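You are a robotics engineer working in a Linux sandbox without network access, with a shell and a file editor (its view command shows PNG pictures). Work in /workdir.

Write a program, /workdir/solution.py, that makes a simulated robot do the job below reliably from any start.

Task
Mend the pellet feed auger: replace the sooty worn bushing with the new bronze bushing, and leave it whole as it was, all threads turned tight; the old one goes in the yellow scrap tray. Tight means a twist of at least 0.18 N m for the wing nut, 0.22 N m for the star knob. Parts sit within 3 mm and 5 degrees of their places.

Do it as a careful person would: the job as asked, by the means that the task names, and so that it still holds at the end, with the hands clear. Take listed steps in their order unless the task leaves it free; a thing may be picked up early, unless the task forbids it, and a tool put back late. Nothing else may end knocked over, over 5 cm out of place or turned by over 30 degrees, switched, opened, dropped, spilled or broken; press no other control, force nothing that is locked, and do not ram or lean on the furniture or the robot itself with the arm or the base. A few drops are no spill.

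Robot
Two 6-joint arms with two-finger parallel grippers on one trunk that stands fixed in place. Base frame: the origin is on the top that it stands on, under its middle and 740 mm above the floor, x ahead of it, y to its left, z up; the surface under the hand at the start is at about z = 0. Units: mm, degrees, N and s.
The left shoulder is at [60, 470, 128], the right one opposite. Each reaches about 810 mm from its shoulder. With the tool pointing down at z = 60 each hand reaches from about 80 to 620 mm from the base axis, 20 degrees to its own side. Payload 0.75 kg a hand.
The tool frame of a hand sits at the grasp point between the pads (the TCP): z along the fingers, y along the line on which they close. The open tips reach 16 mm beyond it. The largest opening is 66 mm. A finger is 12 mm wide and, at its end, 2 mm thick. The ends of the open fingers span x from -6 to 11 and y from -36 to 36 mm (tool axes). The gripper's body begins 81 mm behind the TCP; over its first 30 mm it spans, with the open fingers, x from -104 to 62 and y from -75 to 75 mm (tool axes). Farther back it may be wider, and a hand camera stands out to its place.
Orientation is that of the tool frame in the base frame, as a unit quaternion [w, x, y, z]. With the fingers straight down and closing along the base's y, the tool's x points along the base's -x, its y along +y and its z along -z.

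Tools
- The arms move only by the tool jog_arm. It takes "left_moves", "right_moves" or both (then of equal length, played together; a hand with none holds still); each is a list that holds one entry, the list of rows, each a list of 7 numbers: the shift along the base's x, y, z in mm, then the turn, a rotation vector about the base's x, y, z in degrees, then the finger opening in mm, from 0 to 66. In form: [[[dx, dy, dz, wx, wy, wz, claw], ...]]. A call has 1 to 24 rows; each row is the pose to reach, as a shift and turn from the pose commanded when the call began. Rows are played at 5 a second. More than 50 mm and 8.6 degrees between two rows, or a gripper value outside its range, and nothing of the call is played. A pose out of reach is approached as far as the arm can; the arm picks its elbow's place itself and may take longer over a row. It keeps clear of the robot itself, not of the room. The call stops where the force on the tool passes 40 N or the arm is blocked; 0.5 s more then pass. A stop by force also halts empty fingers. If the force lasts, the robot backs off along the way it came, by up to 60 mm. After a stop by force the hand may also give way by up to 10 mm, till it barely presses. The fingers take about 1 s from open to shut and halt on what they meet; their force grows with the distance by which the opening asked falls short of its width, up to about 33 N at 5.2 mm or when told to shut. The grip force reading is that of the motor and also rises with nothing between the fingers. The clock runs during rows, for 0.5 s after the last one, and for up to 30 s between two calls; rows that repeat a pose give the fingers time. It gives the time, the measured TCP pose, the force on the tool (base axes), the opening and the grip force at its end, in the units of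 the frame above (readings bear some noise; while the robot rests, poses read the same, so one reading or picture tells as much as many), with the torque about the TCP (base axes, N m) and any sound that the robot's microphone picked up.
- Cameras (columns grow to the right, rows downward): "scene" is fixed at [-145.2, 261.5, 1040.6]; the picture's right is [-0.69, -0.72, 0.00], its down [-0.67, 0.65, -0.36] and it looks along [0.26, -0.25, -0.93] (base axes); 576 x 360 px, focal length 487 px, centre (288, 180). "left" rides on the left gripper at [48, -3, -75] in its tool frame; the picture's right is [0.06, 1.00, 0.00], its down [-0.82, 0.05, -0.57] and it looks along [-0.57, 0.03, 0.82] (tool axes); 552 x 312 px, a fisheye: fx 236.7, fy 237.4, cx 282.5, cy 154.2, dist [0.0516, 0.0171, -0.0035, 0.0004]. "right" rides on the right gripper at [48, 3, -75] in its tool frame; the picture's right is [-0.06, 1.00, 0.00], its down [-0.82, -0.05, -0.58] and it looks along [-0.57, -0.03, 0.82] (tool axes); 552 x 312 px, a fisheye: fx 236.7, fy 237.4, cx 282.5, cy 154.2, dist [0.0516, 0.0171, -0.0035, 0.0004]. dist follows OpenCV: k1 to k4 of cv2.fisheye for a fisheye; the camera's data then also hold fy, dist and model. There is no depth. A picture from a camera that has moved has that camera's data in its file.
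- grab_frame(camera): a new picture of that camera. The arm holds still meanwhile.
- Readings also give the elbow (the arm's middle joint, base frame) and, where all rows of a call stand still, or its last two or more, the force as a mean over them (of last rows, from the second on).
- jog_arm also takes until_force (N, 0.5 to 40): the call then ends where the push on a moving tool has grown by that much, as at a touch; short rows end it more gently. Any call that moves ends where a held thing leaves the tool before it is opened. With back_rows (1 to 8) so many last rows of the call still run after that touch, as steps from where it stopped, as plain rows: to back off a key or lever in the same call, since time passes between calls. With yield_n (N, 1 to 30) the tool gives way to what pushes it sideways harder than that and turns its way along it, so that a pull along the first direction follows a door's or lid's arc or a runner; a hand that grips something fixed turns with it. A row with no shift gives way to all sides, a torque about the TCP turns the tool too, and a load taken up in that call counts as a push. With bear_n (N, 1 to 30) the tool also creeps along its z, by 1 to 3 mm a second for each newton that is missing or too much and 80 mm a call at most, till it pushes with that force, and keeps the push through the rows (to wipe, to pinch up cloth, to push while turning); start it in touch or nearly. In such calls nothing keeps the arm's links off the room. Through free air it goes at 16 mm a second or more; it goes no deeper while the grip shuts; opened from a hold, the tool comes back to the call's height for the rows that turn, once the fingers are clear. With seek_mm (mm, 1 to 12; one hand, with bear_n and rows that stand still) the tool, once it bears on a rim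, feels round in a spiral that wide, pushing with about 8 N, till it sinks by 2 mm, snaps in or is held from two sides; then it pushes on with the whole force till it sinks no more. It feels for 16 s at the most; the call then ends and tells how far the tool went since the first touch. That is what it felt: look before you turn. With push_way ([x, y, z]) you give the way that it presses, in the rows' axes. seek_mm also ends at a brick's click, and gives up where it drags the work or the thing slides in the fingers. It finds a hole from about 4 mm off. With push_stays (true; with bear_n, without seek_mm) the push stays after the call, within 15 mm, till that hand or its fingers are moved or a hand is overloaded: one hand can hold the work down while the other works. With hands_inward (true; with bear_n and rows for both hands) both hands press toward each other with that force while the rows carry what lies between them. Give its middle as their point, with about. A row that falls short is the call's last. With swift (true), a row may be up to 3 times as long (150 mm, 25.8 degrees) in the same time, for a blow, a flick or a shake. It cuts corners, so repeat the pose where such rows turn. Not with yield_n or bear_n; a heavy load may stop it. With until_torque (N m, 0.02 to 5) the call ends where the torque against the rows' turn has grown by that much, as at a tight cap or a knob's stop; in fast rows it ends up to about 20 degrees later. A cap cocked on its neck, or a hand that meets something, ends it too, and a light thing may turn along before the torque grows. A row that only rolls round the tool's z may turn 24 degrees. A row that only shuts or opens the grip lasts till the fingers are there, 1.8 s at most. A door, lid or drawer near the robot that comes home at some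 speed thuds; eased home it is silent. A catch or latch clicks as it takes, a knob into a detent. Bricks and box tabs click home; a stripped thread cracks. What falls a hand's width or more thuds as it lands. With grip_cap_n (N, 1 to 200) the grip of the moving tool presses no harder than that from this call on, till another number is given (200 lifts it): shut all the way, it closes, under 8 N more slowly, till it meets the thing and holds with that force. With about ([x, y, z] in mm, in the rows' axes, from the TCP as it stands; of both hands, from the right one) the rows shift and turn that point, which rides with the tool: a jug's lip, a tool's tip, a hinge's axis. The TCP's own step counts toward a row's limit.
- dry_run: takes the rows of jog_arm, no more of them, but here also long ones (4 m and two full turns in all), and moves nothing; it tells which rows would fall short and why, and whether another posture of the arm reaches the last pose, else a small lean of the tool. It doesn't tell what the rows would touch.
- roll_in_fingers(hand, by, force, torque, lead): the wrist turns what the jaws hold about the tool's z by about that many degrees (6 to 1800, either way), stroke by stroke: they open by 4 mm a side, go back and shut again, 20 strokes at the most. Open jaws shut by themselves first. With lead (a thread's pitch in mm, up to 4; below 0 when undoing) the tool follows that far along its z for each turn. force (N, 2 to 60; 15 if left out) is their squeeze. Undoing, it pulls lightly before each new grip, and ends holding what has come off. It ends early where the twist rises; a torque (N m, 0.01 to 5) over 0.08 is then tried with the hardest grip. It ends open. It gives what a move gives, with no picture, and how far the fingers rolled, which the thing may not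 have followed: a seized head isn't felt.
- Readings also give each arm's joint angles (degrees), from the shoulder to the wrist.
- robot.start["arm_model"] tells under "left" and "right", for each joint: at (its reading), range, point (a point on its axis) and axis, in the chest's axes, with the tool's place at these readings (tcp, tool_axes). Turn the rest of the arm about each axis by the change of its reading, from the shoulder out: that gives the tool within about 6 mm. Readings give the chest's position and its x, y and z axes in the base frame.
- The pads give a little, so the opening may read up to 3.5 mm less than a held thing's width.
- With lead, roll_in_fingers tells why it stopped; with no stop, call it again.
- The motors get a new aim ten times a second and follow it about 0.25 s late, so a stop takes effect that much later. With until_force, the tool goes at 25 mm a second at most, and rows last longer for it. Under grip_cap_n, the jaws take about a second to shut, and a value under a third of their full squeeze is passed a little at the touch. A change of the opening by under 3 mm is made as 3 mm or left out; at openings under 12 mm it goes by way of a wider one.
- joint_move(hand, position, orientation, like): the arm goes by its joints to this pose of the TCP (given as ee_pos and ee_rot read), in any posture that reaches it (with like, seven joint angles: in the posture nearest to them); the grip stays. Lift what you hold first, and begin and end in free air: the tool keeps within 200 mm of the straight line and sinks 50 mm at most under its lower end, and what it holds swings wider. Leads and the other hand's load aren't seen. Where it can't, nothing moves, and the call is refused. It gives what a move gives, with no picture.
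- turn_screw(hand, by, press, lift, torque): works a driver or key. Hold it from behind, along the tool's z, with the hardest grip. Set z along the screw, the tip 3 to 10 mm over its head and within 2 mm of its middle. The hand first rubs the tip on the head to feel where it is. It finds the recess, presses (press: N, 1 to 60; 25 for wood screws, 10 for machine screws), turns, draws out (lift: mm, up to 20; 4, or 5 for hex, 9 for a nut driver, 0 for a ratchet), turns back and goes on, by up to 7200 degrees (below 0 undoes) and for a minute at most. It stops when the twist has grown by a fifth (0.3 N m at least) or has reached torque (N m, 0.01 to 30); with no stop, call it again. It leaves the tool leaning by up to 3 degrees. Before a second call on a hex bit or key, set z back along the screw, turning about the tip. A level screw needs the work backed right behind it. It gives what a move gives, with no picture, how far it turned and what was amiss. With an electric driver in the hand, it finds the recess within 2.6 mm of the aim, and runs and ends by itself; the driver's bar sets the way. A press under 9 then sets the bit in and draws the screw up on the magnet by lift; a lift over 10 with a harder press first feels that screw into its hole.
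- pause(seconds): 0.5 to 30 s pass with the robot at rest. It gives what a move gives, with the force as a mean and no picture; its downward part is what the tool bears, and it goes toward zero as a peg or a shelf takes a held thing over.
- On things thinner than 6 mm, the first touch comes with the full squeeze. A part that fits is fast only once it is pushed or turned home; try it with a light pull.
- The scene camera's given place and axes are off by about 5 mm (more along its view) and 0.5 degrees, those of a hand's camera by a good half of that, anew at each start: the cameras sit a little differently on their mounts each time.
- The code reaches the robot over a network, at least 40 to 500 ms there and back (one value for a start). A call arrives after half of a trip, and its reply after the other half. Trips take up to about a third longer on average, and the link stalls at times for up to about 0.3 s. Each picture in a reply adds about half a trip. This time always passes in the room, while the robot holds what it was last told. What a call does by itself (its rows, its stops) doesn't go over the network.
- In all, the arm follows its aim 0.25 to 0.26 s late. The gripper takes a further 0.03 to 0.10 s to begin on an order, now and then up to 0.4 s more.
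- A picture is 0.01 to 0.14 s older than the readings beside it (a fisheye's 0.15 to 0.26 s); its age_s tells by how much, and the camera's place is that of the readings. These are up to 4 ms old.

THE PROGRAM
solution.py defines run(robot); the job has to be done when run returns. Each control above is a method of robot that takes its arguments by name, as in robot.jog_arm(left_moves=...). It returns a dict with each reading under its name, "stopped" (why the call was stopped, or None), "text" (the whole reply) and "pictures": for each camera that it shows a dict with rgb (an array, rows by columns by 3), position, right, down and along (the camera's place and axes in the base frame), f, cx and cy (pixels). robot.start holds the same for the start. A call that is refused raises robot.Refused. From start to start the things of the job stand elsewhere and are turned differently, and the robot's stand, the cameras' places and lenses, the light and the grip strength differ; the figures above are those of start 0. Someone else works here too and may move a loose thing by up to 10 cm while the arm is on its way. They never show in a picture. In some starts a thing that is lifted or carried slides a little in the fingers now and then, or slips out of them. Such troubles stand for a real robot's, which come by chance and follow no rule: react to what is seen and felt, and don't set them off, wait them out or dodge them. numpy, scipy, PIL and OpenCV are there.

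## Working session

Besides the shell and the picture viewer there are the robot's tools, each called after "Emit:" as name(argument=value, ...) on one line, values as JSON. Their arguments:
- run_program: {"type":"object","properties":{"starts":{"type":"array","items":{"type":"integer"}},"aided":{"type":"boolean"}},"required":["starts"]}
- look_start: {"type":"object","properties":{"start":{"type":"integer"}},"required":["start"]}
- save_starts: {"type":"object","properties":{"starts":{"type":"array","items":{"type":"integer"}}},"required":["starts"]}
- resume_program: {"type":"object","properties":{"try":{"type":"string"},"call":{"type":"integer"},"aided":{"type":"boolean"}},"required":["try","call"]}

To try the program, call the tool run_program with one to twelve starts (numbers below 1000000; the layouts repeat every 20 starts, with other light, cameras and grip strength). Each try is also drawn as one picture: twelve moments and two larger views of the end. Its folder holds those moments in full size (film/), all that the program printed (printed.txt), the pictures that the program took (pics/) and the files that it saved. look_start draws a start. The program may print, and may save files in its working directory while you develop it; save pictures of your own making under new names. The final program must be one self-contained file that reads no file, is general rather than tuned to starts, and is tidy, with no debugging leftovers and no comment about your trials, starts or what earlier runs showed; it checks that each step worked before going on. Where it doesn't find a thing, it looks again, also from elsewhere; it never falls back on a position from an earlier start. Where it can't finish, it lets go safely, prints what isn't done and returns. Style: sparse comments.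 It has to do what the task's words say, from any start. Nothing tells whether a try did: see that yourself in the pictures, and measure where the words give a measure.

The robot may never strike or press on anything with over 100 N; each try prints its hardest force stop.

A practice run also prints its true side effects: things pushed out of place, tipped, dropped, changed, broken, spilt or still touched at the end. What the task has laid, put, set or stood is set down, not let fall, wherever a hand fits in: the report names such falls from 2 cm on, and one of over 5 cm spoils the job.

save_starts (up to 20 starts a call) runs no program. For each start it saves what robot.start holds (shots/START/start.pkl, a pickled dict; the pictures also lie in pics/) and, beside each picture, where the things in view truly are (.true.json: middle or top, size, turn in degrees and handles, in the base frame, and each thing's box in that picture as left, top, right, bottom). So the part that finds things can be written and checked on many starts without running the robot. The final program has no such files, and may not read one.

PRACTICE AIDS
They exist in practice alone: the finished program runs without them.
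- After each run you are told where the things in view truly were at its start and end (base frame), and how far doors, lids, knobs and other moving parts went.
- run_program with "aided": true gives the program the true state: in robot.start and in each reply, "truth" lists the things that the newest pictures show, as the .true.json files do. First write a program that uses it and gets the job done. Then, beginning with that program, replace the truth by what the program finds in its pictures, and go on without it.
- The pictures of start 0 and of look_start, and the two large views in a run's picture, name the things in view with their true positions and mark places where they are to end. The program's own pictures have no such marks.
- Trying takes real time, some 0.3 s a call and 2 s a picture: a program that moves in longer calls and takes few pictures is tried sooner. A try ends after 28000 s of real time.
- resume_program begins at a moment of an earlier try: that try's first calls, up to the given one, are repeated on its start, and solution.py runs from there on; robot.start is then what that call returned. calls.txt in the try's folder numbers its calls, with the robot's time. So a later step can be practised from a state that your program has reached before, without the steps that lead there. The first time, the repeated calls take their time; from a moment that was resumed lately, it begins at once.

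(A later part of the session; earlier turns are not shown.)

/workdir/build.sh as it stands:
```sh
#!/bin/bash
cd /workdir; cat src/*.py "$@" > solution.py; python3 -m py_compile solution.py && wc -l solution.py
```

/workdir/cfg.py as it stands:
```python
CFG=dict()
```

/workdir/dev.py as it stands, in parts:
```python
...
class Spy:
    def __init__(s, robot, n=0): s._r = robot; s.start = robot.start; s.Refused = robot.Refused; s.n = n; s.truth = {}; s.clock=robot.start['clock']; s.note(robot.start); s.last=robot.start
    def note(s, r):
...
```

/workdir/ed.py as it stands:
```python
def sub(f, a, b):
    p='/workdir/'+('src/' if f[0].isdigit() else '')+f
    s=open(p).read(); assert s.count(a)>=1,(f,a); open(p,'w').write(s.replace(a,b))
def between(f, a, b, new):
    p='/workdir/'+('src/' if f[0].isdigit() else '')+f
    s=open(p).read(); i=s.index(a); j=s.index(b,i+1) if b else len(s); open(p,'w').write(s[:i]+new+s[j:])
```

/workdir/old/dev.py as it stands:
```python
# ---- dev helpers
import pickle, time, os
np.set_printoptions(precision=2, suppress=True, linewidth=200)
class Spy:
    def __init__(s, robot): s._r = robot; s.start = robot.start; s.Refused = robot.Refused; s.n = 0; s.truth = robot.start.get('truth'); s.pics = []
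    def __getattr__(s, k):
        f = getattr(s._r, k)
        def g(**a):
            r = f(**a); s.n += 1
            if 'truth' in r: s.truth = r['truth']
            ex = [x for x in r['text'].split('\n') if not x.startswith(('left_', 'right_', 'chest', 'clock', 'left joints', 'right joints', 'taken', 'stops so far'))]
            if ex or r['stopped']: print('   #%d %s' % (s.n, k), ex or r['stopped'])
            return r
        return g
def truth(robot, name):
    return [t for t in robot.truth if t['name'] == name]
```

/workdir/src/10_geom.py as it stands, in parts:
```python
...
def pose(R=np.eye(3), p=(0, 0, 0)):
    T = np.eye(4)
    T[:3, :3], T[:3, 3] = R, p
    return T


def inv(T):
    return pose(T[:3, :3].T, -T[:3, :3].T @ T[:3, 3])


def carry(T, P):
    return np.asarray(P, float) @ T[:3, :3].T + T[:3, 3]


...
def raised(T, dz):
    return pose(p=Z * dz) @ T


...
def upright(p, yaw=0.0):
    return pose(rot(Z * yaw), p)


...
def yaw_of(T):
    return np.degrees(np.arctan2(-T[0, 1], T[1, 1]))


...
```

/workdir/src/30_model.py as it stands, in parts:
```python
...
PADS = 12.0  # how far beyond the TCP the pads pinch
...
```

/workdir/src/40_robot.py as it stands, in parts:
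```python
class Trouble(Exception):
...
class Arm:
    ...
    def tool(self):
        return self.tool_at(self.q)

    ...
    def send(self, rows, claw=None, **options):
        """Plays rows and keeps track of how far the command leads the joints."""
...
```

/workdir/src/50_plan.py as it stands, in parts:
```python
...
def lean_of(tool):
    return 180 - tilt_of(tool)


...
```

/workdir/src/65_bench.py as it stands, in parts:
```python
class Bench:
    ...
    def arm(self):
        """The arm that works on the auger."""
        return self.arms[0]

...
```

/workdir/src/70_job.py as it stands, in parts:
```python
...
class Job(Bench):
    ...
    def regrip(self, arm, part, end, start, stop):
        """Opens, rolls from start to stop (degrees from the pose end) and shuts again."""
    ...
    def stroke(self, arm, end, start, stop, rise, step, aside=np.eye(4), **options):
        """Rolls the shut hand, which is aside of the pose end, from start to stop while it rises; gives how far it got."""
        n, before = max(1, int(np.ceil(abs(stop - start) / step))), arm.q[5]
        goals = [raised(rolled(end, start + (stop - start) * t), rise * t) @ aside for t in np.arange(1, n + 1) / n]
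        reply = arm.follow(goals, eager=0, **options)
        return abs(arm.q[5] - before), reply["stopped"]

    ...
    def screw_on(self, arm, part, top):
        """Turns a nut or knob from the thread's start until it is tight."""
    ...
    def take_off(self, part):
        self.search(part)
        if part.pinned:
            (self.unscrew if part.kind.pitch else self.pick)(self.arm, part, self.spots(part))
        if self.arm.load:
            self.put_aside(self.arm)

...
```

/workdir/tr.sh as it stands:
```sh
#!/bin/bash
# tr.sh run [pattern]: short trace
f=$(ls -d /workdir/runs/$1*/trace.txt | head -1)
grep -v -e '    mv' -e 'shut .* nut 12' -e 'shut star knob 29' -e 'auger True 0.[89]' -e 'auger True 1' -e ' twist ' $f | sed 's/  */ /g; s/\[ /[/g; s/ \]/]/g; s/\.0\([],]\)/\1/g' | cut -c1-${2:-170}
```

```bash
cd /workdir && for r in 030_start61 030_start54 030_start56; do echo == $r; awk '/STEP 9/{f=1} /MISHAP 12/{f=0} f' runs/$r/trace.txt | awk '/STEP/{printf "\n%s %s %s %s %s: ", $3,$4,$7,$8,$9} /shut/{printf "| op%s ", $NF} /twist/{printf "%s ", $4} /torque grew/{printf "STOP "} / mv /{t=$0; sub(/.* t/,"",t); last=$NF}' | cut -c1-900; echo; done
```

```text
== 030_start61

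STEP 9 first wing nut: | op12.80 | op12.80 | op12.10 | op12.10 | op12.10 | op12.10 | op12.10 | op12.10 | op12.10 | op12.10 | op12.10 | op12.10 | op12.70 STOP 0.35 0.43 0.54 0.59 
STEP 10 second wing nut: | op12.80 | op12.70 | op12.10 | op12.10 | op12.10 | op12.10 | op12.10 | op12.10 | op12.10 | op12.10 | op12.10 | op12.10 | op12.10 STOP 0.33 0.38 0.42 0.52 0.70 
STEP 11 drive gear : | op51.40 
STEP 12 star knob : | op29.30 STOP 0.32 0.28 0.25 0.26 0.21 0.28 0.17 0.15 0.18 0.16 0.11 0.12 | op32.50 STOP 0.32 0.29 0.23 0.26 0.21 0.24 0.17 0.15 0.17 0.14 0.08 0.01 | op31.60 STOP 0.28 0.28 0.33 0.24 0.24 0.16 0.22 0.20 0.14 0.20 0.10 0.11 | op32.40 | op30.00 | op29.40 | op29.40 STOP 0.36 0.33 0.27 0.22 0.20 0.21 0.17 0.18 0.18 0.10 0.09 0.07 | op32.50 STOP 0.33 0.33 0.32 0.23 0.23 0.18 0.14 0.15 0.07 0.15 0.07 0.05 | op31.70 | op29.40 STOP 0.30 0.32 0.35 0.32 0.22 0.20 0.23 0.19 0.13 0.19 0.10 0.07 | op32.20 STOP 0.27 0.32 0.24 0.26 0.26 0.22 0.18 0.19 0.17 0.13 0.20 0.11 | op32.20 STOP 0.40 0.35 0.26 0.20 0.25 0.23 0.17 0.20 0.16 0.15 0.15 0.15 | op32.50 STOP 0.32 0.29 0.25 0.23 0.25 0.24 0.20 0.20 0.08 0.08 0.01 0.09 | op29.40 STOP 0.27 0.30 0.27 0.24 0.29 0.20 0.23 0.24 0.23 0.16 0.12 0.07 | op32.50 STOP 0.30 0.31 0.27 0.31 0.29 0.32 0.15 0.24 0.16 0.12 0.13 0.16 | op32.30 | op2

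== 030_start54

STEP 9 first wing nut: | op12.80 | op12.80 | op12.80 | op12.80 | op12.80 | op12.80 | op12.80 | op12.80 | op12.20 | op12.20 | op12.20 | op12.20 | op12.20 STOP 0.22 0.28 0.36 0.39 0.49 0.55 
STEP 10 second wing nut: | op12.80 | op12.80 | op12.80 | op12.80 | op12.80 | op12.80 | op12.40 | op12.20 | op12.20 | op12.20 | op12.20 | op12.20 | op12.20 STOP 0.28 0.27 0.35 0.42 0.53 0.59 
STEP 11 drive gear : | op51.30 
STEP 12 star knob : | op29.40 | op29.40 | op29.40 | op29.40 | op29.40 | op29.40 | op29.40 | op29.40 | op29.40 | op29.40 | op29.40 | op29.40 | op29.40 STOP 0.29 0.37 0.53 0.66 
STEP 13 hands  : 

== 030_start56

STEP 9 first wing nut: | op13.00 | op13.00 | op13.00 | op13.00 | op13.00 | op13.00 | op13.00 | op13.00 | op12.60 | op12.60 | op11.90 | op11.90 | op11.90 STOP 0.31 0.42 0.52 0.59 
STEP 10 second wing nut: | op13.00 | op13.00 | op13.00 | op13.00 | op12.60 | op11.90 | op12.20 | op12.20 | op11.90 | op11.90 | op11.90 | op11.90 | op12.20 STOP 0.24 0.30 0.39 0.43 0.46 0.58 
STEP 11 drive gear : | op53.30 
STEP 12 star knob : | op29.50 | op29.50 | op29.50 | op29.50 | op29.50 | op29.50 | op29.50 | op29.50 | op29.50 | op29.50 | op29.50 | op29.50 | op29.50 STOP 0.30 0.43 0.52 0.67 
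STEP 13 hands  : 
```

```bash
cd /workdir && cat ed.py && python3 - <<'E'
from ed import *
between('src/70_job.py', "    def screw_on(self", "    def take_off(self", '''    def screw_on(self, arm, part, top):
        """Turns a nut or knob from the thread's start until it is tight."""
        kind, turned, roll = part.kind, 0.0, 0.0
        turns = kind.travel / kind.pitch
        aside = pose(p=Z * PADS - carry(arm.grasp, Z * (kind.pinch + lean_of(top) / 15)))
        # The pads of a leaning hand rub up and down on the part, most at the ends of a stroke.
        rub = np.sin(np.radians(lean_of(top))) * kind.width / 35

        def tight():
            return arm.twist >= self.TIGHT + rub * abs(np.cos(np.radians(roll)))

        for _ in range(20):
            end = raised(top @ inv(aside), -min(kind.travel, kind.pitch * turned / 360) - 0.5)
            if turned:
                self.regrip(arm, part, end, roll, 0)
            roll, stopped = self.stroke(arm, end, 0, 180, -kind.pitch / 2, 8 if turned > (turns - 1.2) * 360 else 20,
                                        np.eye(4) if turned else aside, until_torque=0.15 + rub)
            for _ in range(40 if stopped else 0):
                if roll > 176 or tight():
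                    break
                before = arm.q[5]
                arm.send([np.r_[0, 0, 0, arm.tool[:3, 2] * 6]])
                roll += abs(arm.q[5] - before)
            turned += roll
            part.pose = upright(part.seat[:3, 3] + Z * max(0, kind.travel - kind.pitch * turned / 360), yaw_of(part.pose) - roll)
            if tight():
                break
        if not tight() or turned < (turns - 1.5) * 360:
            raise Trouble(f"the {part.name} does not run down its thread")

''')
E
sed -n '/def screw_on/,/def take_off/p' src/70_job.py | tail -8; echo "CFG=dict(resume=('030_start61',12),tries=2)" > cfg.py; ./build.sh dev.py; grep -n '^535\|^ *535' runs/030_start61/calls.txt | cut -c1-100
```

```text
def sub(f, a, b):
    p='/workdir/'+('src/' if f[0].isdigit() else '')+f
    s=open(p).read(); assert s.count(a)>=1,(f,a); open(p,'w').write(s.replace(a,b))
def between(f, a, b, new):
    p='/workdir/'+('src/' if f[0].isdigit() else '')+f
    s=open(p).read(); i=s.index(a); j=s.index(b,i+1) if b else len(s); open(p,'w').write(s[:i]+new+s[j:])
            turned += roll
            part.pose = upright(part.seat[:3, 3] + Z * max(0, kind.travel - kind.pitch * turned / 360), yaw_of(part.pose) - roll)
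            if tight():
                break
        if not tight() or turned < (turns - 1.5) * 360:
            raise Trouble(f"the {part.name} does not run down its thread")

    def take_off(self, part):
1903 solution.py
535:535 904.5 s grab_frame
```

Emit:
resume_program(try="030_start61", call=535)

```text
start 61: the program crashed; ended at 916 s after 6 calls; force stops 0; side effects: none; picture: runs/031_start61/film.png
truly, at the start (base frame, mm): new bronze bushing middle [286.0, -25.0, 12.0], turned 1.0 degrees; retainer plate middle [115.0, -110.0, 111.0], turned 90.0 degrees; drive gear middle [115.0, -110.0, 143.0], turned 90.0 degrees; wing nut middle [115.0, -165.0, 126.0], turned 90.0 degrees; wing nut middle [115.0, -55.0, 126.0], turned 90.0 degrees; star knob middle [115.0, -110.0, 164.0], turned 90.0 degrees; yellow scrap tray inside top [120.0, 180.0, 4.0], turned 90.0 degrees
truly, at the end (base frame, mm): new bronze bushing middle [115.0, -110.0, 94.0], turned -9.0 degrees; retainer plate middle [114.0, -109.0, 111.0], turned 90.0 degrees; drive gear middle [115.0, -109.0, 143.0], turned 90.0 degrees; wing nut middle [115.0, -165.0, 126.0], turned 107.0 degrees; wing nut middle [115.0, -55.0, 126.0], turned 125.0 degrees; star knob middle [164.0, -287.0, 15.0], turned 30.0 degrees; sooty worn bushing middle [120.0, 181.0, 16.0], turned 45.0 degrees; yellow scrap tray inside top [120.0, 180.0, 4.0], turned 90.0 degrees; leaflet middle [-210.0, -82.0, 133.0], turned 82.0 degrees
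540 914s FAILED 12 fit the star knob TypeError("'function' object is not iterable")
art', part.name, ps(r[0]), 'moved', gap(r[0], guess[len(guess) // 2 * (len(a) < 2)]), 'n', len(guess), 'share', float(r[1]), true_of(part)))
                                                                                                                                                                                                                                               ~~~~~~~^^^^^^
  File "solution.py", line 1833, in true_of
    return [(t['centre'], t['yaw'], t['tilt']) for t in getattr(D['robot'], 'fresh', []) if key in t['name'] and 'centre' in t]
                                                        ~~~~~~~^^^^^^^^^^^^^^^^^^^^^^^^^
TypeError: 'function' object is not iterable

Traceback (most recent call last):
  File "solution.py", line 1903, in run
    pickle.dump(LOG, open('log.pkl', 'wb')); pickle.dump(MOVES, open('moves.pkl', 'wb')); print('real %.0f s, cpu %.0f s' % (time.time() - t0, time.process_time())); TRACE.flush()
    ~~~~~~~~~~~^^^^^^^^^^^^^^^^^^^^^^^^^^^^
AttributeError: Can't get local object 'Spy.__getattr__.<locals>.g'
```

```bash
cd /workdir && python3 - <<'E'
from ed import *
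sub('dev.py', "s.truth = {}; s.clock", "s.truth = {}; s.fresh = []; s.clock")
E
./build.sh dev.py
```

```text
1903 solution.py
```

Emit:
resume_program(try="030_start61", call=535)

```text
start 61: the program ran to its end; ended at 1052 s after 75 calls; force stops 0; side effects: none; picture: runs/032_start61/film.png
truly, at the start (base frame, mm): new bronze bushing middle [286.0, -25.0, 12.0], turned 1.0 degrees; retainer plate middle [115.0, -110.0, 111.0], turned 90.0 degrees; drive gear middle [115.0, -110.0, 143.0], turned 90.0 degrees; wing nut middle [115.0, -165.0, 126.0], turned 90.0 degrees; wing nut middle [115.0, -55.0, 126.0], turned 90.0 degrees; star knob middle [115.0, -110.0, 164.0], turned 90.0 degrees; yellow scrap tray inside top [120.0, 180.0, 4.0], turned 90.0 degrees
truly, at the end (base frame, mm): new bronze bushing middle [115.0, -110.0, 94.0], turned -9.0 degrees; retainer plate middle [114.0, -109.0, 111.0], turned 90.0 degrees; drive gear middle [115.0, -109.0, 143.0], turned 90.0 degrees; wing nut middle [115.0, -165.0, 126.0], turned 107.0 degrees; wing nut middle [115.0, -55.0, 126.0], turned 125.0 degrees; star knob middle [115.0, -110.0, 164.0], turned 87.0 degrees; sooty worn bushing middle [120.0, 181.0, 16.0], turned 45.0 degrees; yellow scrap tray inside top [120.0, 180.0, 4.0], turned 90.0 degrees
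609 1052s DONE
real 72 s, cpu 4 s
```

```bash
cd /workdir && cat > tw.sh <<'E'
#!/bin/bash
awk '/STEP 9|STEP 1[0-2]/{f=1} f' $(ls -d runs/$1*/trace.txt|head -1) | awk '/STEP/{printf "\n%s %s: ", $3,$4} /shut/{printf "|%s ", $NF} /twist/{printf "%s ", $4} /torque grew/{printf "STOP "}' | cut -c1-400; echo
E
chmod +x tw.sh; ./tw.sh 032; tail -12 runs/032_start61/trace.txt | cut -c1-150; cat src/20_vision.py
```

```text
STEP 12: |29.30 |29.40 |29.40 |29.30 |29.30 |29.40 |29.40 |29.40 |29.40 |29.40 |29.30 |29.30 |29.40 |29.40 STOP 0.53 0.75 0.85 
STEP 13: 

599 1038s   shut star knob 29.40
600 1040s ! jog_arm ['stopped in row 5 (right hand): the torque grew by the amount asked; ']
600 1040s     mv [ 109.5 -111.9  180.1] y94 t23 err [ -0.7  -0.4  -1.8  30.  -51.2 139.2] op 30.80 F [-0.2  0.1  1.1] tw -0.22
601 1041s     twist 0.53 5.55
602 1042s     twist 0.75 6.88
603 1043s     twist 0.85 7.26
605 1046s     mv [ 108.  -112.7  213.3] y80 t22 err [-0.3  0.6 -1.9  0.3 -0.4  1.7] op 45.20 F [ 0.5  2.1 -5.3] tw 0.00
607 1047s   pic 3 auger True 0.86 97 corr [ 0.  0.  0.  0. -0.  0.] at [ 108.5 -113.5  214.2] y80 t22
607 1047s   pic 3 part star knob [ 107.7 -106.3  148.4] y-32 t0 moved [  0.1   0.8  -1.6  -0.2  -0.  -14.7] n 5 share 0.80 []
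607 1047s STEP 13 clear the hands
609 1052s     mv [ 329.7 -461.4  348.2] y0 t3 err [-1.7  0.2 -0.1  0.1 -0.2 -0.1] op 66.00 F [ 0.6  0.7 -4.1] tw 0.04
609 1052s DONE
FINGER = np.array([(-34, 9, -72), (-22.4, 5.7, -40), (-2, 0, 16), (7.7, 0, 16), (7.7, 2.1, 16), (14.8, 17.4, -20),
                   (20, 19, -24), (20, 75, -24), (0, 95, -60), (-34, 60, -72)])
FINGER_EDGES = [((5.4, 0.06, 15.95), (-2.0, 0.06, 16.02), np.linspace(0.1, 0.75, 6)),
                ((-2.0, 0.06, 16.02), (-22.45, 5.73, -40), np.linspace(0.08, 0.9, 22)),
                ((15.94, 19.81, -25), (7.72, 2.1, 16), np.linspace(0.25, 0.92, 16))]


class View:
    """One picture with its lens."""

    MARGIN = 32

    def __init__(self, picture):
        self.rgb = picture["rgb"]
        self.height, self.width = self.rgb.shape[:2]
        self.f = np.array([picture["f"], picture.get("fy", picture["f"])])
        self.c = np.array([picture["cx"], picture["cy"]]) - 0.5
        self.k = picture.get("dist")
        axes = np.array([picture["right"], picture["down"], picture["along"]]).T
        self.read = pose(Rotation.from_matrix(axes).as_matrix(), picture["position"])
        self.pose = self.read
        self.lab = cv2.GaussianBlur(cv2.cvtColor(self.rgb.astype(np.float32) / 255, cv2.COLOR_RGB2LAB), (0, 0), 0.6)
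        self.masked = np.zeros((self.height, self.width), bool)

    def pixels(self, P, camera=None):
        C = carry(inv(self.pose if camera is None else camera), P)
        if self.k is None:
            return C[..., :2] / np.maximum(C[..., 2:], 1e-3) * self.f + self.c
        r = np.hypot(C[..., 0], C[..., 1]) + 1e-9
        t = np.arctan2(r, C[..., 2])
        return C[..., :2] * (t * self.stretch(t) / r)[..., None] * self.f + self.c

    def stretch(self, t):
        t2, k = t * t, self.k
        return 1 + t2 * (k[0] + t2 * (k[1] + t2 * (k[2] + t2 * k[3])))

    def rays(self, uv):
        """Unit rays in the camera's own axes."""
        m = (np.asarray(uv, float) - self.c) / self.f
        r = np.hypot(m[..., 0], m[..., 1]) + 1e-9
        t = np.arctan(r)
        if self.k is not None:
            for _ in range(8):
                t = r / self.stretch(t)
        return np.concatenate([m * (np.sin(t) / r)[..., None], np.cos(t)[..., None]], -1)

    def on_level(self, uv, z):
        d = self.rays(uv) @ self.pose[:3, :3].T
        return self.pose[:3, 3] + d * ((z - self.pose[2, 3]) / np.minimum(d[..., 2:], -1e-3))

    def sample(self, uv, image=None):
        uv = np.atleast_2d(uv).astype(np.float32)
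        flat = uv.reshape(-1, uv.shape[-2], 2)
        out = cv2.remap(self.lab if image is None else image, flat[..., 0], flat[..., 1], cv2.INTER_CUBIC,
                        borderMode=cv2.BORDER_REPLICATE)
        return out.reshape(uv.shape[:-1] + out.shape[2:])

    def clear(self, uv):
        i = np.round(uv).astype(int)
        ok = (i[..., 0] >= 0) & (i[..., 0] < self.width) & (i[..., 1] >= 0) & (i[..., 1] < self.height)
        ok[ok] = ~self.masked[i[ok][:, 1], i[ok][:, 0]]
        return ok

    def mask_fingers(self, mount, opening):
        t = np.linspace(0, 1, 8, endpoint=False)[:, None, None]
        outline = (FINGER + t * (np.roll(FINGER, -1, 0) - FINGER)).transpose(1, 0, 2).reshape(-1, 3) + Y * opening / 2
        mask = np.zeros((self.height, self.width), np.uint8)
        for side in (-1, 1):
            cv2.fillPoly(mask, [np.round(self.pixels(outline * (1, side, 1), mount)).astype(np.int32)], 1)
        rows, cols = np.mgrid[:self.height, :self.width]
        mask[np.hypot(cols - self.c[0], rows - self.c[1]) > 1.13 * self.f[0]] = 1
        mask[[0, -1]] = 1
        self.masked = cv2.dilate(mask, np.ones((5, 5), np.uint8)) > 0

    def project_edges(self, P, along, camera):
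        uv = self.pixels(P, camera)
        t = self.pixels(P + 0.2 * along, camera) - uv
        length = np.linalg.norm(t, axis=1) + 1e-9
        return uv, np.c_[t[:, 1], -t[:, 0]] / length[:, None], length * 5

    def edges_near(self, uv, normal, reach, rising=False):
        """Offsets and strengths of the three strongest edges along each normal."""
        t = np.arange(-reach - 1, reach + 1.1, 0.5)
        line = uv[:, None] + t[None, :, None] * normal[:, None]
        side = np.c_[-normal[:, 1], normal[:, 0]][:, None]
        profile = sum(self.sample(line + k * side) for k in (-1, 0, 1)) / 3
        slope = profile[:, 2:] - profile[:, :-2]
        g = np.maximum(slope[..., 0], 0) if rising else np.linalg.norm(slope, axis=2)
        a, b, c = g[:, :-2], g[:, 1:-1], g[:, 2:]
        peak = np.where((b > a) & (b >= c), b, 0)
        offset = t[2:-2] + 0.25 * (a - c) / np.minimum(a - 2 * b + c, -1e-6)
        best = np.argsort(-peak, 1)[:, :3]
        return np.take_along_axis(offset, best, 1), np.take_along_axis(peak, best, 1)

    def contrasts(self):
        """For each of 12 directions, how much of an edge lies across it at each pixel."""
        gx, gy = (cv2.Sobel(self.lab, cv2.CV_32F, i, 1 - i) / 8 for i in (1, 0))
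        maps = []
        for a in np.arange(12) * np.pi / 12:
            c, s = np.cos(a), np.sin(a)
            g = np.clip(np.linalg.norm(gx * c + gy * s, axis=2) - np.linalg.norm(gy * c - gx * s, axis=2), 0, None)
            g = np.where(self.masked, 0.1, g / (g + 2)).astype(np.float32)
            maps.append(np.pad(cv2.GaussianBlur(g, (0, 0), 1.5), self.MARGIN, constant_values=0.1))
        return maps

    def best_turn(self, P, along, camera, reach):
        """The turn of the camera, by up to reach pixels, that lays these edges on the most contrast."""
        uv, normal, _ = self.project_edges(P, along, camera)
        bins = np.round(np.arctan2(normal[:, 1], normal[:, 0]) / np.pi * 12).astype(int) % 12
        size, middle = 2 * reach + 1, np.median(uv, 0)
        score = sum(self.contrasts[k][y:y + size, x:x + size] for k, (x, y) in zip(bins, np.round(uv).astype(int) + self.MARGIN - reach))
        y, x = np.unravel_index(score.argmax(), score.shape)
        return pose(rot(np.degrees(np.cross(self.rays(middle + (x - reach, y - reach)), self.rays(middle)))))


class Solid:
    """An upright prism: a round one, or one over a polygon. Plain solids hide edges but offer none."""

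    def __init__(self, z0, z1, centre=(0, 0), radius=None, outline=None, plain=False, bore=0.0, rims=(0, 1), uprights=True):
        self.z, self.centre, self.radius, self.bore = (z0, z1), np.array(centre, float), radius, bore
        self.outline = None if outline is None else np.array(outline, float) + self.centre
        self.plain, self.rims, self.uprights = plain, rims, uprights

    def edges(self, eye, step):
        points, along = [], []

        def line(a, b):
            a, b = np.array(a, float), np.array(b, float)
            n = max(1, round(norm(b - a) / step))
            points.append(a + (np.arange(n)[:, None] + 0.5) / n * (b - a))
            along.append(np.tile((b - a) / norm(b - a), (n, 1)))

        def circle(radius, z):
            a = np.linspace(0, 2 * np.pi, max(12, int(2 * np.pi * radius / step)), endpoint=False)
            points.append(np.c_[self.centre + radius * np.c_[np.cos(a), np.sin(a)], 0 * a + z])
            along.append(np.c_[-np.sin(a), np.cos(a), 0 * a])

        for z in (self.z[i] for i in self.rims):
            if self.outline is None:
                circle(self.radius, z)
            else:
                for a, b in zip(self.outline, np.roll(self.outline, -1, 0)):
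                    line((*a, z), (*b, z))
        if self.bore:
            circle(self.bore, self.z[int(eye[2] > self.z[0])])
        corners = self.outline
        if corners is None:
            d = eye[:2] - self.centre
            a = np.arctan2(d[1], d[0]) + np.array([-1, 1]) * np.arccos(min(1, self.radius / (norm(d) + 1e-6)))
            corners = self.centre + self.radius * np.c_[np.cos(a), np.sin(a)]
        for c in corners if self.uprights else ():
            line((*c, self.z[0]), (*c, self.z[1]))
        return np.vstack(points), np.vstack(along)

    def points(self, step=6.0):
        """Points all over its walls and its top."""
        if self.outline is None:
            a = np.linspace(0, 2 * np.pi, max(8, int(2 * np.pi * self.radius / step)), endpoint=False)
            rim = self.centre + self.radius * np.c_[np.cos(a), np.sin(a)]
        else:
            rim = np.vstack([np.linspace(a, b, 1 + int(norm(b - a) / step), endpoint=False)
                             for a, b in zip(self.outline, np.roll(self.outline, -1, 0))])
        top = np.mgrid[rim[:, 0].min():rim[:, 0].max():step * 1.5, rim[:, 1].min():rim[:, 1].max():step * 1.5].reshape(2, -1).T
        if self.outline is None:
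            top = top[np.linalg.norm(top - self.centre, axis=1) < self.radius]
        levels = np.linspace(*self.z, 2 + int((self.z[1] - self.z[0]) / step / 2))
        return np.vstack([np.c_[xy, np.full(len(xy), z)] for xy, z in [(top, self.z[1]), *((rim, z) for z in levels)]])

    def hides(self, P, eye, skin=0.3):
        D = eye - P
        D = np.where(np.abs(D) < 1e-6, 1e-6, D)
        a, b = (self.z[0] + skin - P[:, 2]) / D[:, 2], (self.z[1] - skin - P[:, 2]) / D[:, 2]
        near, far = np.maximum(np.minimum(a, b), 0), np.minimum(np.maximum(a, b), 1)
        if self.radius is None:
            a = (self.outline.min(0) + skin - P[:, :2]) / D[:, :2]
            b = (self.outline.max(0) - skin - P[:, :2]) / D[:, :2]
            return np.minimum(far, np.maximum(a, b).min(1)) > np.maximum(near, np.minimum(a, b).max(1))
        o = P[:, :2] - self.centre
        A, B = (D[:, :2] ** 2).sum(1), (o * D[:, :2]).sum(1)
        root = np.sqrt(np.maximum(B * B - A * ((o * o).sum(1) - (self.radius - skin) ** 2), 0))
        return np.minimum(far, (root - B) / A) > np.maximum(near, (-root - B) / A)


class Wire:
    """An edge that hides nothing."""

    plain = False

    def __init__(self, points):
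        self.points = np.array(points, float)

    def edges(self, eye, step):
        along = np.gradient(self.points, axis=0)
        return self.points, along / np.linalg.norm(along, axis=1)[:, None]

    def hides(self, P, eye, skin):
        return np.zeros(len(P), bool)


def ring(radius, z0, z1, centre=(0, 0), **options):
    """A round solid of which only the top rim shows."""
    return Solid(z0, z1, centre, radius, rims=(1,), uprights=False, **options)


def block(x0, x1, y0, y1, z0, z1, **options):
    return Solid(z0, z1, outline=[(x0, y0), (x1, y0), (x1, y1), (x0, y1)], **options)


def lobed(count, radius, depth, points):
    a = np.linspace(0, 2 * np.pi, count * points, endpoint=False)
    return (radius - depth * (1 - np.cos(count * a)) / 2)[:, None] * np.c_[np.cos(a), np.sin(a)]


def rounded(x, y, radius):
    a = np.radians([0, 45, 90])
    corner = np.c_[x - radius + radius * np.cos(a), y - radius + radius * np.sin(a)]
    return np.vstack([corner, corner[::-1] * (-1, 1), -corner, corner[::-1] * (1, -1)])


def seen_edges(view, solids, camera, others=(), step=2.0):
    """Edge points of the solids that this camera sees; others are (solids, their pose in the same frame)."""
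    eye = camera[:3, 3]
    P, along = (np.vstack(a) for a in zip(*(s.edges(eye, step) for s in solids if not s.plain)))
    uv, normal, length = view.project_edges(P, along, camera)
    ok = view.clear(uv) & (length > 0.2)
    for shape, T in [(solids, np.eye(4)), *others]:
        local, local_eye = carry(inv(T), P), carry(inv(T), eye)
        for s in shape:
            ok &= ~s.hides(local, local_eye, 0.3 if shape is solids else -0.5)
    return P[ok], along[ok]


def fit_edges(view, edges, camera_at, prior, reaches, noise=1.2, rising=False, start=0.0):
    """Fits the parameters d of camera_at(d) so that edges(camera) meet the picture's.

    Gives d, its covariance, the share of edge points that were met, and their number."""
    d, weight = np.zeros(len(prior)) + start, np.linalg.inv(prior)
    spread, share, count = prior, 0.0, 0
    for reach in reaches:
        camera = camera_at(d)
        P, along = edges(camera)
        if len(P) < 8:
            return d, prior, 0.0, 0
        uv, normal, _ = view.project_edges(P, along, camera)
        offset, strength = view.edges_near(uv, normal, reach, rising)
        w = np.clip((strength - 1) / 5, 0, 1) / (1 + (offset / max(reach / 3, 0.6)) ** 2) ** 2
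        e, w = offset[np.arange(len(P)), w.argmax(1)], w.max(1)
        J = np.array([((view.pixels(P, camera_at(d + 0.01 * unit)) - uv) * normal).sum(1) * 100 for unit in np.eye(len(d))]).T
        spread = np.linalg.inv(J.T @ (J * w[:, None]) / noise ** 2 + weight)
        d = d + spread @ (J.T @ (w * e) / noise ** 2 - weight @ d)
        share, count = float(np.mean((np.abs(e) < 0.9) & (w > 0.08))), len(P)
    return d, spread, share, count


def fit_part(view, shape, guess, spread, reaches, others=(), camera=None, step=1.5):
    """The pose near the guess at which the shape's edges meet the picture's, and the share that do."""
    camera = view.pose if camera is None else camera
    around = [(solids, inv(guess) @ T) for solids, T in others]
    d, _, share, _ = fit_edges(view, lambda eye: seen_edges(view, shape, eye, around, step),
                               lambda d: inv(nudge(guess, d)) @ camera, spread, reaches, 0.8)
    return nudge(guess, d), share


def slide_into_place(view, shape, guess, reach):
    """The guess, slid along the table to where the shape's edges best meet the picture's."""
    camera = inv(guess) @ view.pose
    P, along = seen_edges(view, shape, camera)
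    if len(P) < 8:
        return guess
    middle = carry(guess, P.mean(0))
    uv = view.pixels(middle, view.pose @ view.best_turn(P, along, camera, reach))
    return pose(p=view.on_level(uv, middle[2]) - middle) @ guess
```

```bash
cd /workdir && echo "CFG=dict(tries=5)" > cfg.py; ./build.sh dev.py
```

```text
1903 solution.py
```

Emit:
run_program(starts=[65,66,69,71,72,77], aided=true)

```text
start 65: the program ran to its end; ended at 717 s after 409 calls; force stops 0; side effects: none; picture: runs/033_start65/film.png
truly, at the start (base frame, mm): new bronze bushing middle [117.0, 107.0, 12.0], turned 124.0 degrees; retainer plate middle [285.0, 110.0, 111.0], turned -90.0 degrees; drive gear middle [285.0, 110.0, 143.0], turned -90.0 degrees; wing nut middle [285.0, 165.0, 126.0], turned -90.0 degrees; wing nut middle [285.0, 55.0, 126.0], turned -90.0 degrees; star knob middle [285.0, 110.0, 164.0], turned -90.0 degrees; yellow scrap tray inside top [231.0, -97.0, 4.0], turned 95.0 degrees; leaflet middle [549.0, 212.0, 133.0], turned -79.0 degrees
truly, at the end (base frame, mm): new bronze bushing middle [117.0, 107.0, 12.0], turned 124.0 degrees; retainer plate middle [285.0, 110.0, 111.0], turned -90.0 degrees; drive gear middle [285.0, 110.0, 143.0], turned -90.0 degrees; wing nut middle [285.0, 165.0, 126.0], turned -90.0 degrees; wing nut middle [285.0, 55.0, 126.0], turned -90.0 degrees; star knob middle [285.0, 110.0, 164.0], turned -90.0 degrees; yellow scrap tray inside top [231.0, -97.0, 4.0], turned 95.0 degrees; leaflet middle [549.0, 212.0, 133.0], turned -79.0 degrees
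107 181s MISHAP 0 the new bushing is not to be found
185 322s MISHAP 0 the new bushing is not to be found
263 462s MISHAP 0 the new bushing is not to be found
336 593s MISHAP 0 the new bushing is not to be found
408 716s MISHAP 0 the new bushing is not to be found
408 716s FAILED 0 find the auger, the tray and the new bushing Trouble('gave up')
real 449 s, cpu 142 s

start 66: the program ran to its end; ended at 1042 s after 644 calls; force stops 0; side effects: none; picture: runs/033_start66/film.png
truly, at the start (base frame, mm): new bronze bushing middle [158.0, 25.0, 12.0], turned -103.0 degrees; retainer plate middle [285.0, 110.0, 111.0], turned -90.0 degrees; drive gear middle [285.0, 110.0, 143.0], turned -90.0 degrees; wing nut middle [285.0, 165.0, 126.0], turned -90.0 degrees; wing nut middle [285.0, 55.0, 126.0], turned -90.0 degrees; star knob middle [285.0, 110.0, 164.0], turned -90.0 degrees; yellow scrap tray inside top [280.0, -180.0, 4.0], turned -90.0 degrees; leaflet middle [483.0, 138.0, 133.0], turned -81.0 degrees; yellow scrap tray middle [280.0, -180.0, 13.0], turned -90.0 degrees
truly, at the end (base frame, mm): retainer plate middle [285.0, 111.0, 111.0], turned -90.0 degrees; drive gear middle [285.0, 110.0, 143.0], turned -90.0 degrees; wing nut middle [285.0, 165.0, 126.0], turned -85.0 degrees; wing nut middle [285.0, 55.0, 126.0], turned -85.0 degrees; star knob middle [285.0, 110.0, 164.0], turned 42.0 degrees; sooty worn bushing middle [281.0, -141.0, 16.0], turned 113.0 degrees; yellow scrap tray inside top [280.0, -180.0, 4.0], turned -90.0 degrees; leaflet middle [483.0, 138.0, 133.0], turned -81.0 degrees
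138 225s MISHAP 2 the drive gear slipped out of the fingers
152 242s MISHAP 2 the arm finds no way to a pose
643 1042s DONE
real 569 s, cpu 73 s

start 69: the program ran to its end; ended at 1069 s after 588 calls; force stops 0; side effects: none; picture: runs/033_start69/film.png
truly, at the start (base frame, mm): new bronze bushing middle [119.0, 221.0, 12.0], turned 69.0 degrees; retainer plate middle [185.0, 110.0, 111.0], turned -90.0 degrees; drive gear middle [185.0, 110.0, 143.0], turned -90.0 degrees; wing nut middle [185.0, 165.0, 126.0], turned -90.0 degrees; wing nut middle [185.0, 55.0, 126.0], turned -90.0 degrees; star knob middle [185.0, 110.0, 164.0], turned -90.0 degrees; yellow scrap tray inside top [180.0, -180.0, 4.0], turned -90.0 degrees; leaflet middle [483.0, 54.0, 133.0], turned -104.0 degrees; yellow scrap tray middle [180.0, -180.0, 13.0], turned -90.0 degrees
truly, at the end (base frame, mm): retainer plate middle [184.0, 111.0, 111.0], turned -90.0 degrees; drive gear middle [185.0, 110.0, 143.0], turned -90.0 degrees; wing nut middle [185.0, 165.0, 126.0], turned -104.0 degrees; wing nut middle [185.0, 55.0, 126.0], turned 76.0 degrees; star knob middle [185.0, 110.0, 164.0], turned 28.0 degrees; sooty worn bushing middle [181.0, -170.0, 16.0], turned 50.0 degrees; yellow scrap tray inside top [180.0, -180.0, 4.0], turned -90.0 degrees; enamel mug middle [550.0, 690.0, 40.0], turned 50.0 degrees
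587 1068s DONE
real 561 s, cpu 55 s

start 71: the program ran to its end; ended at 247 s after 126 calls; force stops 0; side effects: auger gear is still touched; picture: runs/033_start71/film.png
truly, at the start (base frame, mm): new bronze bushing middle [157.0, -35.0, 12.0], turned -12.0 degrees; retainer plate middle [185.0, 110.0, 111.0], turned -90.0 degrees; drive gear middle [185.0, 110.0, 143.0], turned -90.0 degrees; wing nut middle [185.0, 165.0, 126.0], turned -90.0 degrees; wing nut middle [185.0, 55.0, 126.0], turned -90.0 degrees; star knob middle [185.0, 110.0, 164.0], turned -90.0 degrees; yellow scrap tray inside top [180.0, -180.0, 4.0], turned -90.0 degrees; leaflet middle [448.0, 233.0, 133.0], turned -106.0 degrees; yellow scrap tray middle [180.0, -180.0, 13.0], turned -90.0 degrees
truly, at the end (base frame, mm): new bronze bushing middle [157.0, -35.0, 12.0], turned -12.0 degrees; retainer plate middle [185.0, 110.0, 111.0], turned -90.0 degrees; drive gear middle [184.0, 108.0, 183.0], turned -90.0 degrees; wing nut middle [185.0, 165.0, 126.0], turned -90.0 degrees; wing nut middle [185.0, 55.0, 126.0], turned -90.0 degrees; star knob middle [214.0, 299.0, 15.0], turned 89.0 degrees; yellow scrap tray inside top [180.0, -180.0, 4.0], turned -90.0 degrees; leaflet middle [448.0, 233.0, 133.0], turned -106.0 degrees; yellow scrap tray middle [180.0, -180.0, 13.0], turned -90.0 degrees
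117 222s MISHAP 2 the arm finds no way to a pose
119 228s MISHAP 2 the arm finds no way to a pose
121 233s MISHAP 2 the arm finds no way to a pose
123 239s MISHAP 2 the arm finds no way to a pose
125 245s MISHAP 2 the arm finds no way to a pose
125 245s FAILED 2 take off the drive gear Trouble('gave up')
real 173 s, cpu 40 s

start 72: the program ran to its end; ended at 1203 s after 684 calls; force stops 2, the hardest at 45 N; side effects: none; picture: runs/033_start72/film.png
truly, at the start (base frame, mm): new bronze bushing middle [141.0, 191.0, 12.0], turned 27.0 degrees; retainer plate middle [135.0, 60.0, 111.0], turned -90.0 degrees; drive gear middle [135.0, 60.0, 143.0], turned -90.0 degrees; wing nut middle [135.0, 115.0, 126.0], turned -90.0 degrees; wing nut middle [135.0, 5.0, 126.0], turned -90.0 degrees; star knob middle [135.0, 60.0, 164.0], turned -90.0 degrees; yellow scrap tray inside top [130.0, -230.0, 4.0], turned -90.0 degrees; leaflet middle [361.0, 177.0, 133.0], turned -96.0 degrees; yellow scrap tray middle [130.0, -230.0, 13.0], turned -90.0 degrees
truly, at the end (base frame, mm): retainer plate middle [134.0, 60.0, 111.0], turned -90.0 degrees; drive gear middle [136.0, 60.0, 143.0], turned -90.0 degrees; wing nut middle [135.0, 115.0, 126.0], turned -20.0 degrees; wing nut middle [135.0, 5.0, 126.0], turned -37.0 degrees; star knob middle [135.0, 60.0, 164.0], turned 29.0 degrees; sooty worn bushing middle [142.0, -218.0, 16.0], turned -95.0 degrees; yellow scrap tray inside top [130.0, -230.0, 4.0], turned -90.0 degrees; leaflet middle [361.0, 177.0, 133.0], turned -96.0 degrees
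683 1202s DONE
real 636 s, cpu 70 s

start 77: the program ran to its end; ended at 339 s after 199 calls; force stops 0; side effects: none; picture: runs/033_start77/film.png
truly, at the start (base frame, mm): new bronze bushing middle [281.0, -33.0, 12.0], turned -115.0 degrees; retainer plate middle [185.0, 110.0, 111.0], turned -90.0 degrees; drive gear middle [185.0, 110.0, 143.0], turned -90.0 degrees; wing nut middle [185.0, 165.0, 126.0], turned -90.0 degrees; wing nut middle [185.0, 55.0, 126.0], turned -90.0 degrees; star knob middle [185.0, 110.0, 164.0], turned -90.0 degrees; yellow scrap tray inside top [180.0, -180.0, 4.0], turned -90.0 degrees; leaflet middle [429.0, 119.0, 133.0], turned -90.0 degrees; yellow scrap tray middle [180.0, -180.0, 13.0], turned -90.0 degrees
truly, at the end (base frame, mm): new bronze bushing middle [281.0, -33.0, 12.0], turned -115.0 degrees; retainer plate middle [185.0, 110.0, 111.0], turned -90.0 degrees; drive gear middle [299.0, 459.0, 7.0], turned -31.0 degrees; wing nut middle [185.0, 165.0, 126.0], turned -90.0 degrees; wing nut middle [239.0, 359.0, 10.0], turned 24.0 degrees; star knob middle [199.0, 277.0, 15.0], turned 119.0 degrees; yellow scrap tray inside top [180.0, -180.0, 4.0], turned -90.0 degrees; leaflet middle [429.0, 119.0, 133.0], turned -90.0 degrees; enamel mug middle [550.0, 690.0, 40.0], turned 50.0 degrees
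176 288s MISHAP 3 the arm finds no way to a pose
190 314s MISHAP 4 the arm finds no way to a pose
192 320s MISHAP 4 the arm finds no way to a pose
194 326s MISHAP 4 the arm finds no way to a pose
196 332s MISHAP 4 the arm finds no way to a pose
198 337s MISHAP 4 the arm finds no way to a pose
198 337s FAILED 4 take off the first wing nut Trouble('gave up')
real 231 s, cpu 53 s
```

```bash
cd /workdir; ./tr.sh 033_start65 | head -40; echo; ./tr.sh 033_start71 | tail -22; echo;  ./tr.sh 033_start77 | tail -30
```

```text
0 0s STEP 0 find the auger, the tray and the new bushing
8 11s pic 1 auger False 0.32 450 corr [0. 0. 0. 0. 0. 0.] at [270.4 114. 265.7] y2 t5
8 11s pic 1 auger True 0.75 450 corr [8.9 0.7 -0.1 0.2 -2.6 1.5] at [279.4 114.8 265.5] y4 t2
17 25s auger True [294.7 113.4 90.4] [-0.1 -0.2 0.2 -2.2 -1.5 4.9] [7.9 0.4 0.]
26 37s pic 7 auger True 0.73 520 corr [0.1 0.1 -0. 0.1 0. 0.] at [256.1 175.5 305.6] y-57 t10
29 41s pic 8 auger True 0.78 446 corr [0. 0.2 -0.1 0. -0.1 0.] at [172.3 267.8 332.1] y-110 t20
32 46s pic 9 auger False 0.00 0 corr [0. 0. 0. 0. 0. 0.] at [333.9 453.1 333.3] y80 t20
32 46s tray [242.4 -92.6 0.] y96 t0
32 46s blobs new bushing [0, 5, 6, 7, 8, 9] [128. 108.] [204. -48.] [272. -40.] [212. -144.] [284. -136.]
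36 57s blobs new bushing [10] [212. -72.]
39 61s blobs new bushing [11] [204. -48.] [212. -148.] [252. -40.]
39 61s pic 11 part new bushing [211.4 -59.2 17.8] y105 t90 moved [5.1 -6. 17.8 -80.2 61.5 80.2] n 100 share 0.30 [([117, 107, 12], 124, 0)]
42 68s blobs new bushing [12] [200. -68.] [272. -44.] [264. -148.]
42 68s pic 12 part new bushing [274.6 -43. 23.7] y0 t0 moved [1.6 -0.7 23.7 -0. 180. -0.] n 100 share 0.35 [([117, 107, 12], 124, 0)]
54 89s pic 16 auger True 0.74 521 corr [0. 0. 0. 0. 0. -0.] at [256.6 176.8 304.9] y-57 t10
60 98s pic 18 auger False 0.00 0 corr [0. 0. 0. 0. 0. 0.] at [334.7 453.8 333.2] y80 t20
60 98s blobs new bushing [13, 14, 15, 16, 17, 18] [128. 108.] [204. -48.] [212. -144.] [272. -40.] [284. -136.]
64 105s blobs new bushing [19] [212. -72.]
67 109s blobs new bushing [20] [204. -48.] [212. -148.] [252. -40.]
67 109s pic 20 part new bushing [205. -48.7 -0.2] y-0 t0 moved [-1.6 3.7 -0.2 -0. 0. -0.] n 100 share 0.32 [([117, 107, 12], 124, 0)]
70 116s blobs new bushing [21] [208. -128.] [288. -124.]
70 116s pic 21 part new bushing [204.1 -153.1 9.6] y33 t60 moved [-14.5 -7.8 9.6 -17.1 58.3 29.7] n 100 share 0.31 [([117, 107, 12], 124, 0)]
75 131s pic 22 auger True 0.74 378 corr [3.1 1.3 2.5 0.7 -0.1 -0.2] at [256.6 30. 259.3] y63 t26
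78 134s pic 23 auger True 0.76 361 corr [-0.1 -0. -0.1 -0.1 0.1 -0.1] at [268.7 44. 224.4] y68 t25
90 153s pic 27 auger True 0.78 659 corr [-0.3 -0.3 0.1 -0. -0.1 -0.1] at [169.2 -112.2 330.8] y73 t5
96 159s pic 29 auger True 0.76 418 corr [-0. -0.3 -0.2 -0.1 0. -0.] at [172.3 -268.6 332.2] y110 t20
99 164s pic 30 auger False 0.00 0 corr [0. 0. 0. 0. 0. 0.] at [335.5 -453.8 333.4] y-80 t20
99 164s blobs new bushing [26, 27, 28, 29, 30] [120. 112.] [212. -144.] [284. -136.] [200. -44.] [272. -36.]
104 175s blobs new bushing [31] [204. -120.]
104 175s pic 31 part new bushing [212.9 -124.2 17.4] y-179 t90 moved [10.1 -7.9 17.4 126.9 0.9 -126.9] n 100 share 0.29 [([117, 107, 12], 124, 0)]
107 181s blobs new bushing [32] [284. -120.] [196. -164.]
107 181s pic 32 part new bushing [265.9 -138.8 9.3] y3 t60 moved [-11.9 -0.2 9.3 -1.5 60. 2.6] n 100 share 0.27 [([117, 107, 12], 124, 0)]
107 181s MISHAP 0 the new bushing is not to be found
119 203s pic 36 auger True 0.78 515 corr [0. 0. -0.1 0. 0. -0.] at [256.8 177.5 304.9] y-57 t10
125 211s pic 38 auger False 0.00 0 corr [0. 0. 0. 0. 0. 0.] at [334.8 453.1 333.8] y80 t20
125 211s tray [236.4 -98.8 -0.] y95 t0
125 211s blobs new bushing [33, 34, 35, 36, 37, 38] [124. 108.] [200. -52.] [268. -48.] [208. -152.] [276. -144.]
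129 223s blobs new bushing [39] [216. -76.]
132 227s blobs new bushing [40] [200. -52.] [204. -156.] [280. -152.] [248. -44.]
132 227s pic 40 part new bushing [200.2 -51.4 -0.1] y-0 t0 moved [2. 3.6 -0.1 -0. -0. -0.] n 100 share 0.30 [([117, 107, 12], 124, 0)]

37 66s blobs new bushing [10] [228. -128.] [168. -36.]
37 66s pic 10 part new bushing [164.6 -34.1 0.9] y0 t0 moved [0.2 -0.1 0.9 0. 0. 0.] n 100 share 1.00 [([157, -35, 12], -12, 0)]
37 66s STEP 1 take off the star knob
41 79s pic 11 part star knob [191.9 111.7 149.2] y91 t0 moved [-0. 0.4 -0.8 -0. 0. 0.2] n 5 share 1.00 [([185, 110, 164], -90, 0)]
93 182s pic 12 held star knob [0.1 0. 32.2] y2 t0 moved [0.1 0. -0.3 -0.1 -0.4 2.4] n 1 share 1.00 [([185, 110, 210], 72, 0)]
97 190s pic 13 held star knob [0.1 0.1 32.1] y2 t0 moved [0.1 0. -0. -0. 0.1 -0.] n 1 share 1.00 [([211, 297, 51], 90, 0)]
103 198s pic 14 part star knob [220.1 300.2 -0.7] y-30 t0 moved [4. -0.8 -0.7 -0. -0. 24.2] n 10 share 1.00 [([214, 299, 15], 89, 0)]
103 198s STEP 2 take off the drive gear
107 207s pic 15 part drive gear [192. 110.7 134.9] y90 t0 moved [-0. -0.5 -1.1 0. 0. 0.] n 3 share 1.00 [([185, 110, 143], -90, 0)]
113 216s shut drive gear 51.40
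116 219s pic 16 held drive gear [-1.3 0.2 17.1] y-165 t7 moved [-1.3 0.2 -0.4 0.1 -0.8 -0.] n 1 share 0.72 [([184, 108, 182], -90, 0)]
117 222s MISHAP 2 the arm finds no way to a pose
119 228s MISHAP 2 the arm finds no way to a pose
121 233s MISHAP 2 the arm finds no way to a pose
123 239s MISHAP 2 the arm finds no way to a pose
125 245s MISHAP 2 the arm finds no way to a pose
125 245s FAILED 2 take off the drive gear Trouble('gave up')
Traceback (most recent call last):
 File "solution.py", line 1894, in run
 if job.attempt(traced, arguments, CFG.get('tries', 8)): raise Trouble('gave up')
 ^^^^^^^^^^^^^^^^^^^^^^^^
<run_path>.Trouble: gave up

41 64s pic 11 auger True 0.79 334 corr [-0.1 -0.5 -0. -0.1 0.1 -0.] at [184.2 114. 218.4] y150 t0
41 64s pic 11 part star knob [184.4 113.1 148.7] y90 t0 moved [-0.4 0.5 -1.3 -0. -0. 0.2] n 5 share 0.95 [([185, 110, 164], -90, 0)]
91 149s pic 12 held star knob [0.1 0. 33.2] y1 t0 moved [0.1 0. 0.7 -0. -0.3 0.8] n 1 share 1.00 [([184, 112, 213], 73, 1)]
95 154s pic 13 held star knob [-0. 0.1 33.6] y1 t0 moved [-0.2 0. 0.4 0. -0.1 0.2] n 1 share 1.00 [([199, 277, 51], 119, 1)]
101 161s pic 14 part star knob [199.5 278.9 -0.8] y-0 t0 moved [4.4 1. -0.8 -0. -0. 23.8] n 10 share 1.00 [([199, 277, 15], 119, 0)]
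101 161s STEP 2 take off the drive gear
105 166s pic 15 part drive gear [184.9 111.9 135.7] y90 t0 moved [0. -0.6 -0.3 -0. 0. -0.] n 3 share 0.99 [([185, 110, 143], -90, 0)]
107 170s shut drive gear 51.50
110 172s pic 16 held drive gear [-1.2 0.2 17.3] y-165 t0 moved [-1.2 0.2 0.3 -0.2 0.1 -0.3] n 1 share 0.98 [([184, 111, 181], -90, 0)]
115 182s pic 17 held drive gear [-1.3 0.2 17.3] y-165 t0 moved [-0. 0. 0.1 -0.1 0.1 0.] n 1 share 0.98 [([299, 459, 41], -31, 0)]
121 189s pic 18 part drive gear [299.5 460.1 0.5] y150 t0 moved [-0.6 -1.3 0.5 -0. 0. 5.1] n 6 share 1.00 [([299, 459, 7], -31, 0)]
121 189s STEP 3 take off the second wing nut
126 201s pic 19 part second wing nut [185.1 57.6 117.] y90 t0 moved [-0. 0.2 1. -0. -0. -15.5] n 12 share 0.84 [([185, 165, 126], -90, 0), ([185, 55, 126], -90, 0)]
131 206s shut second wing nut 13.00
175 285s pic 20 held second wing nut [-1.7 0.1 20.3] y22 t6 moved [-0.8 0.1 0.4 -2.3 0.5 22.2] n 3 share 0.87 [([185, 165, 126], -90, 0), ([185, 55, 171], -83, 0)]
176 288s MISHAP 3 the arm finds no way to a pose
182 301s pic 21 held second wing nut [-1.8 -0. 20.4] y47 t5 moved [-0.1 -0.1 0.1 -2.2 0.3 24.3] n 3 share 0.82 [([185, 165, 126], -90, 0), ([240, 358, 45], 0, 1)]
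189 309s pic 22 part second wing nut [239.2 360.3 0.3] y25 t0 moved [0. 0.2 0.3 -0. 0. 100.4] n 24 share 0.84 [([185, 165, 126], -90, 0), ([239, 359, 10], 24, 0)]
189 309s STEP 4 take off the first wing nut
190 314s MISHAP 4 the arm finds no way to a pose
192 320s MISHAP 4 the arm finds no way to a pose
194 326s MISHAP 4 the arm finds no way to a pose
196 332s MISHAP 4 the arm finds no way to a pose
198 337s MISHAP 4 the arm finds no way to a pose
198 337s FAILED 4 take off the first wing nut Trouble('gave up')
Traceback (most recent call last):
 File "solution.py", line 1894, in run
 if job.attempt(traced, arguments, CFG.get('tries', 8)): raise Trouble('gave up')
 ^^^^^^^^^^^^^^^^^^^^^^^^
<run_path>.Trouble: gave up
```

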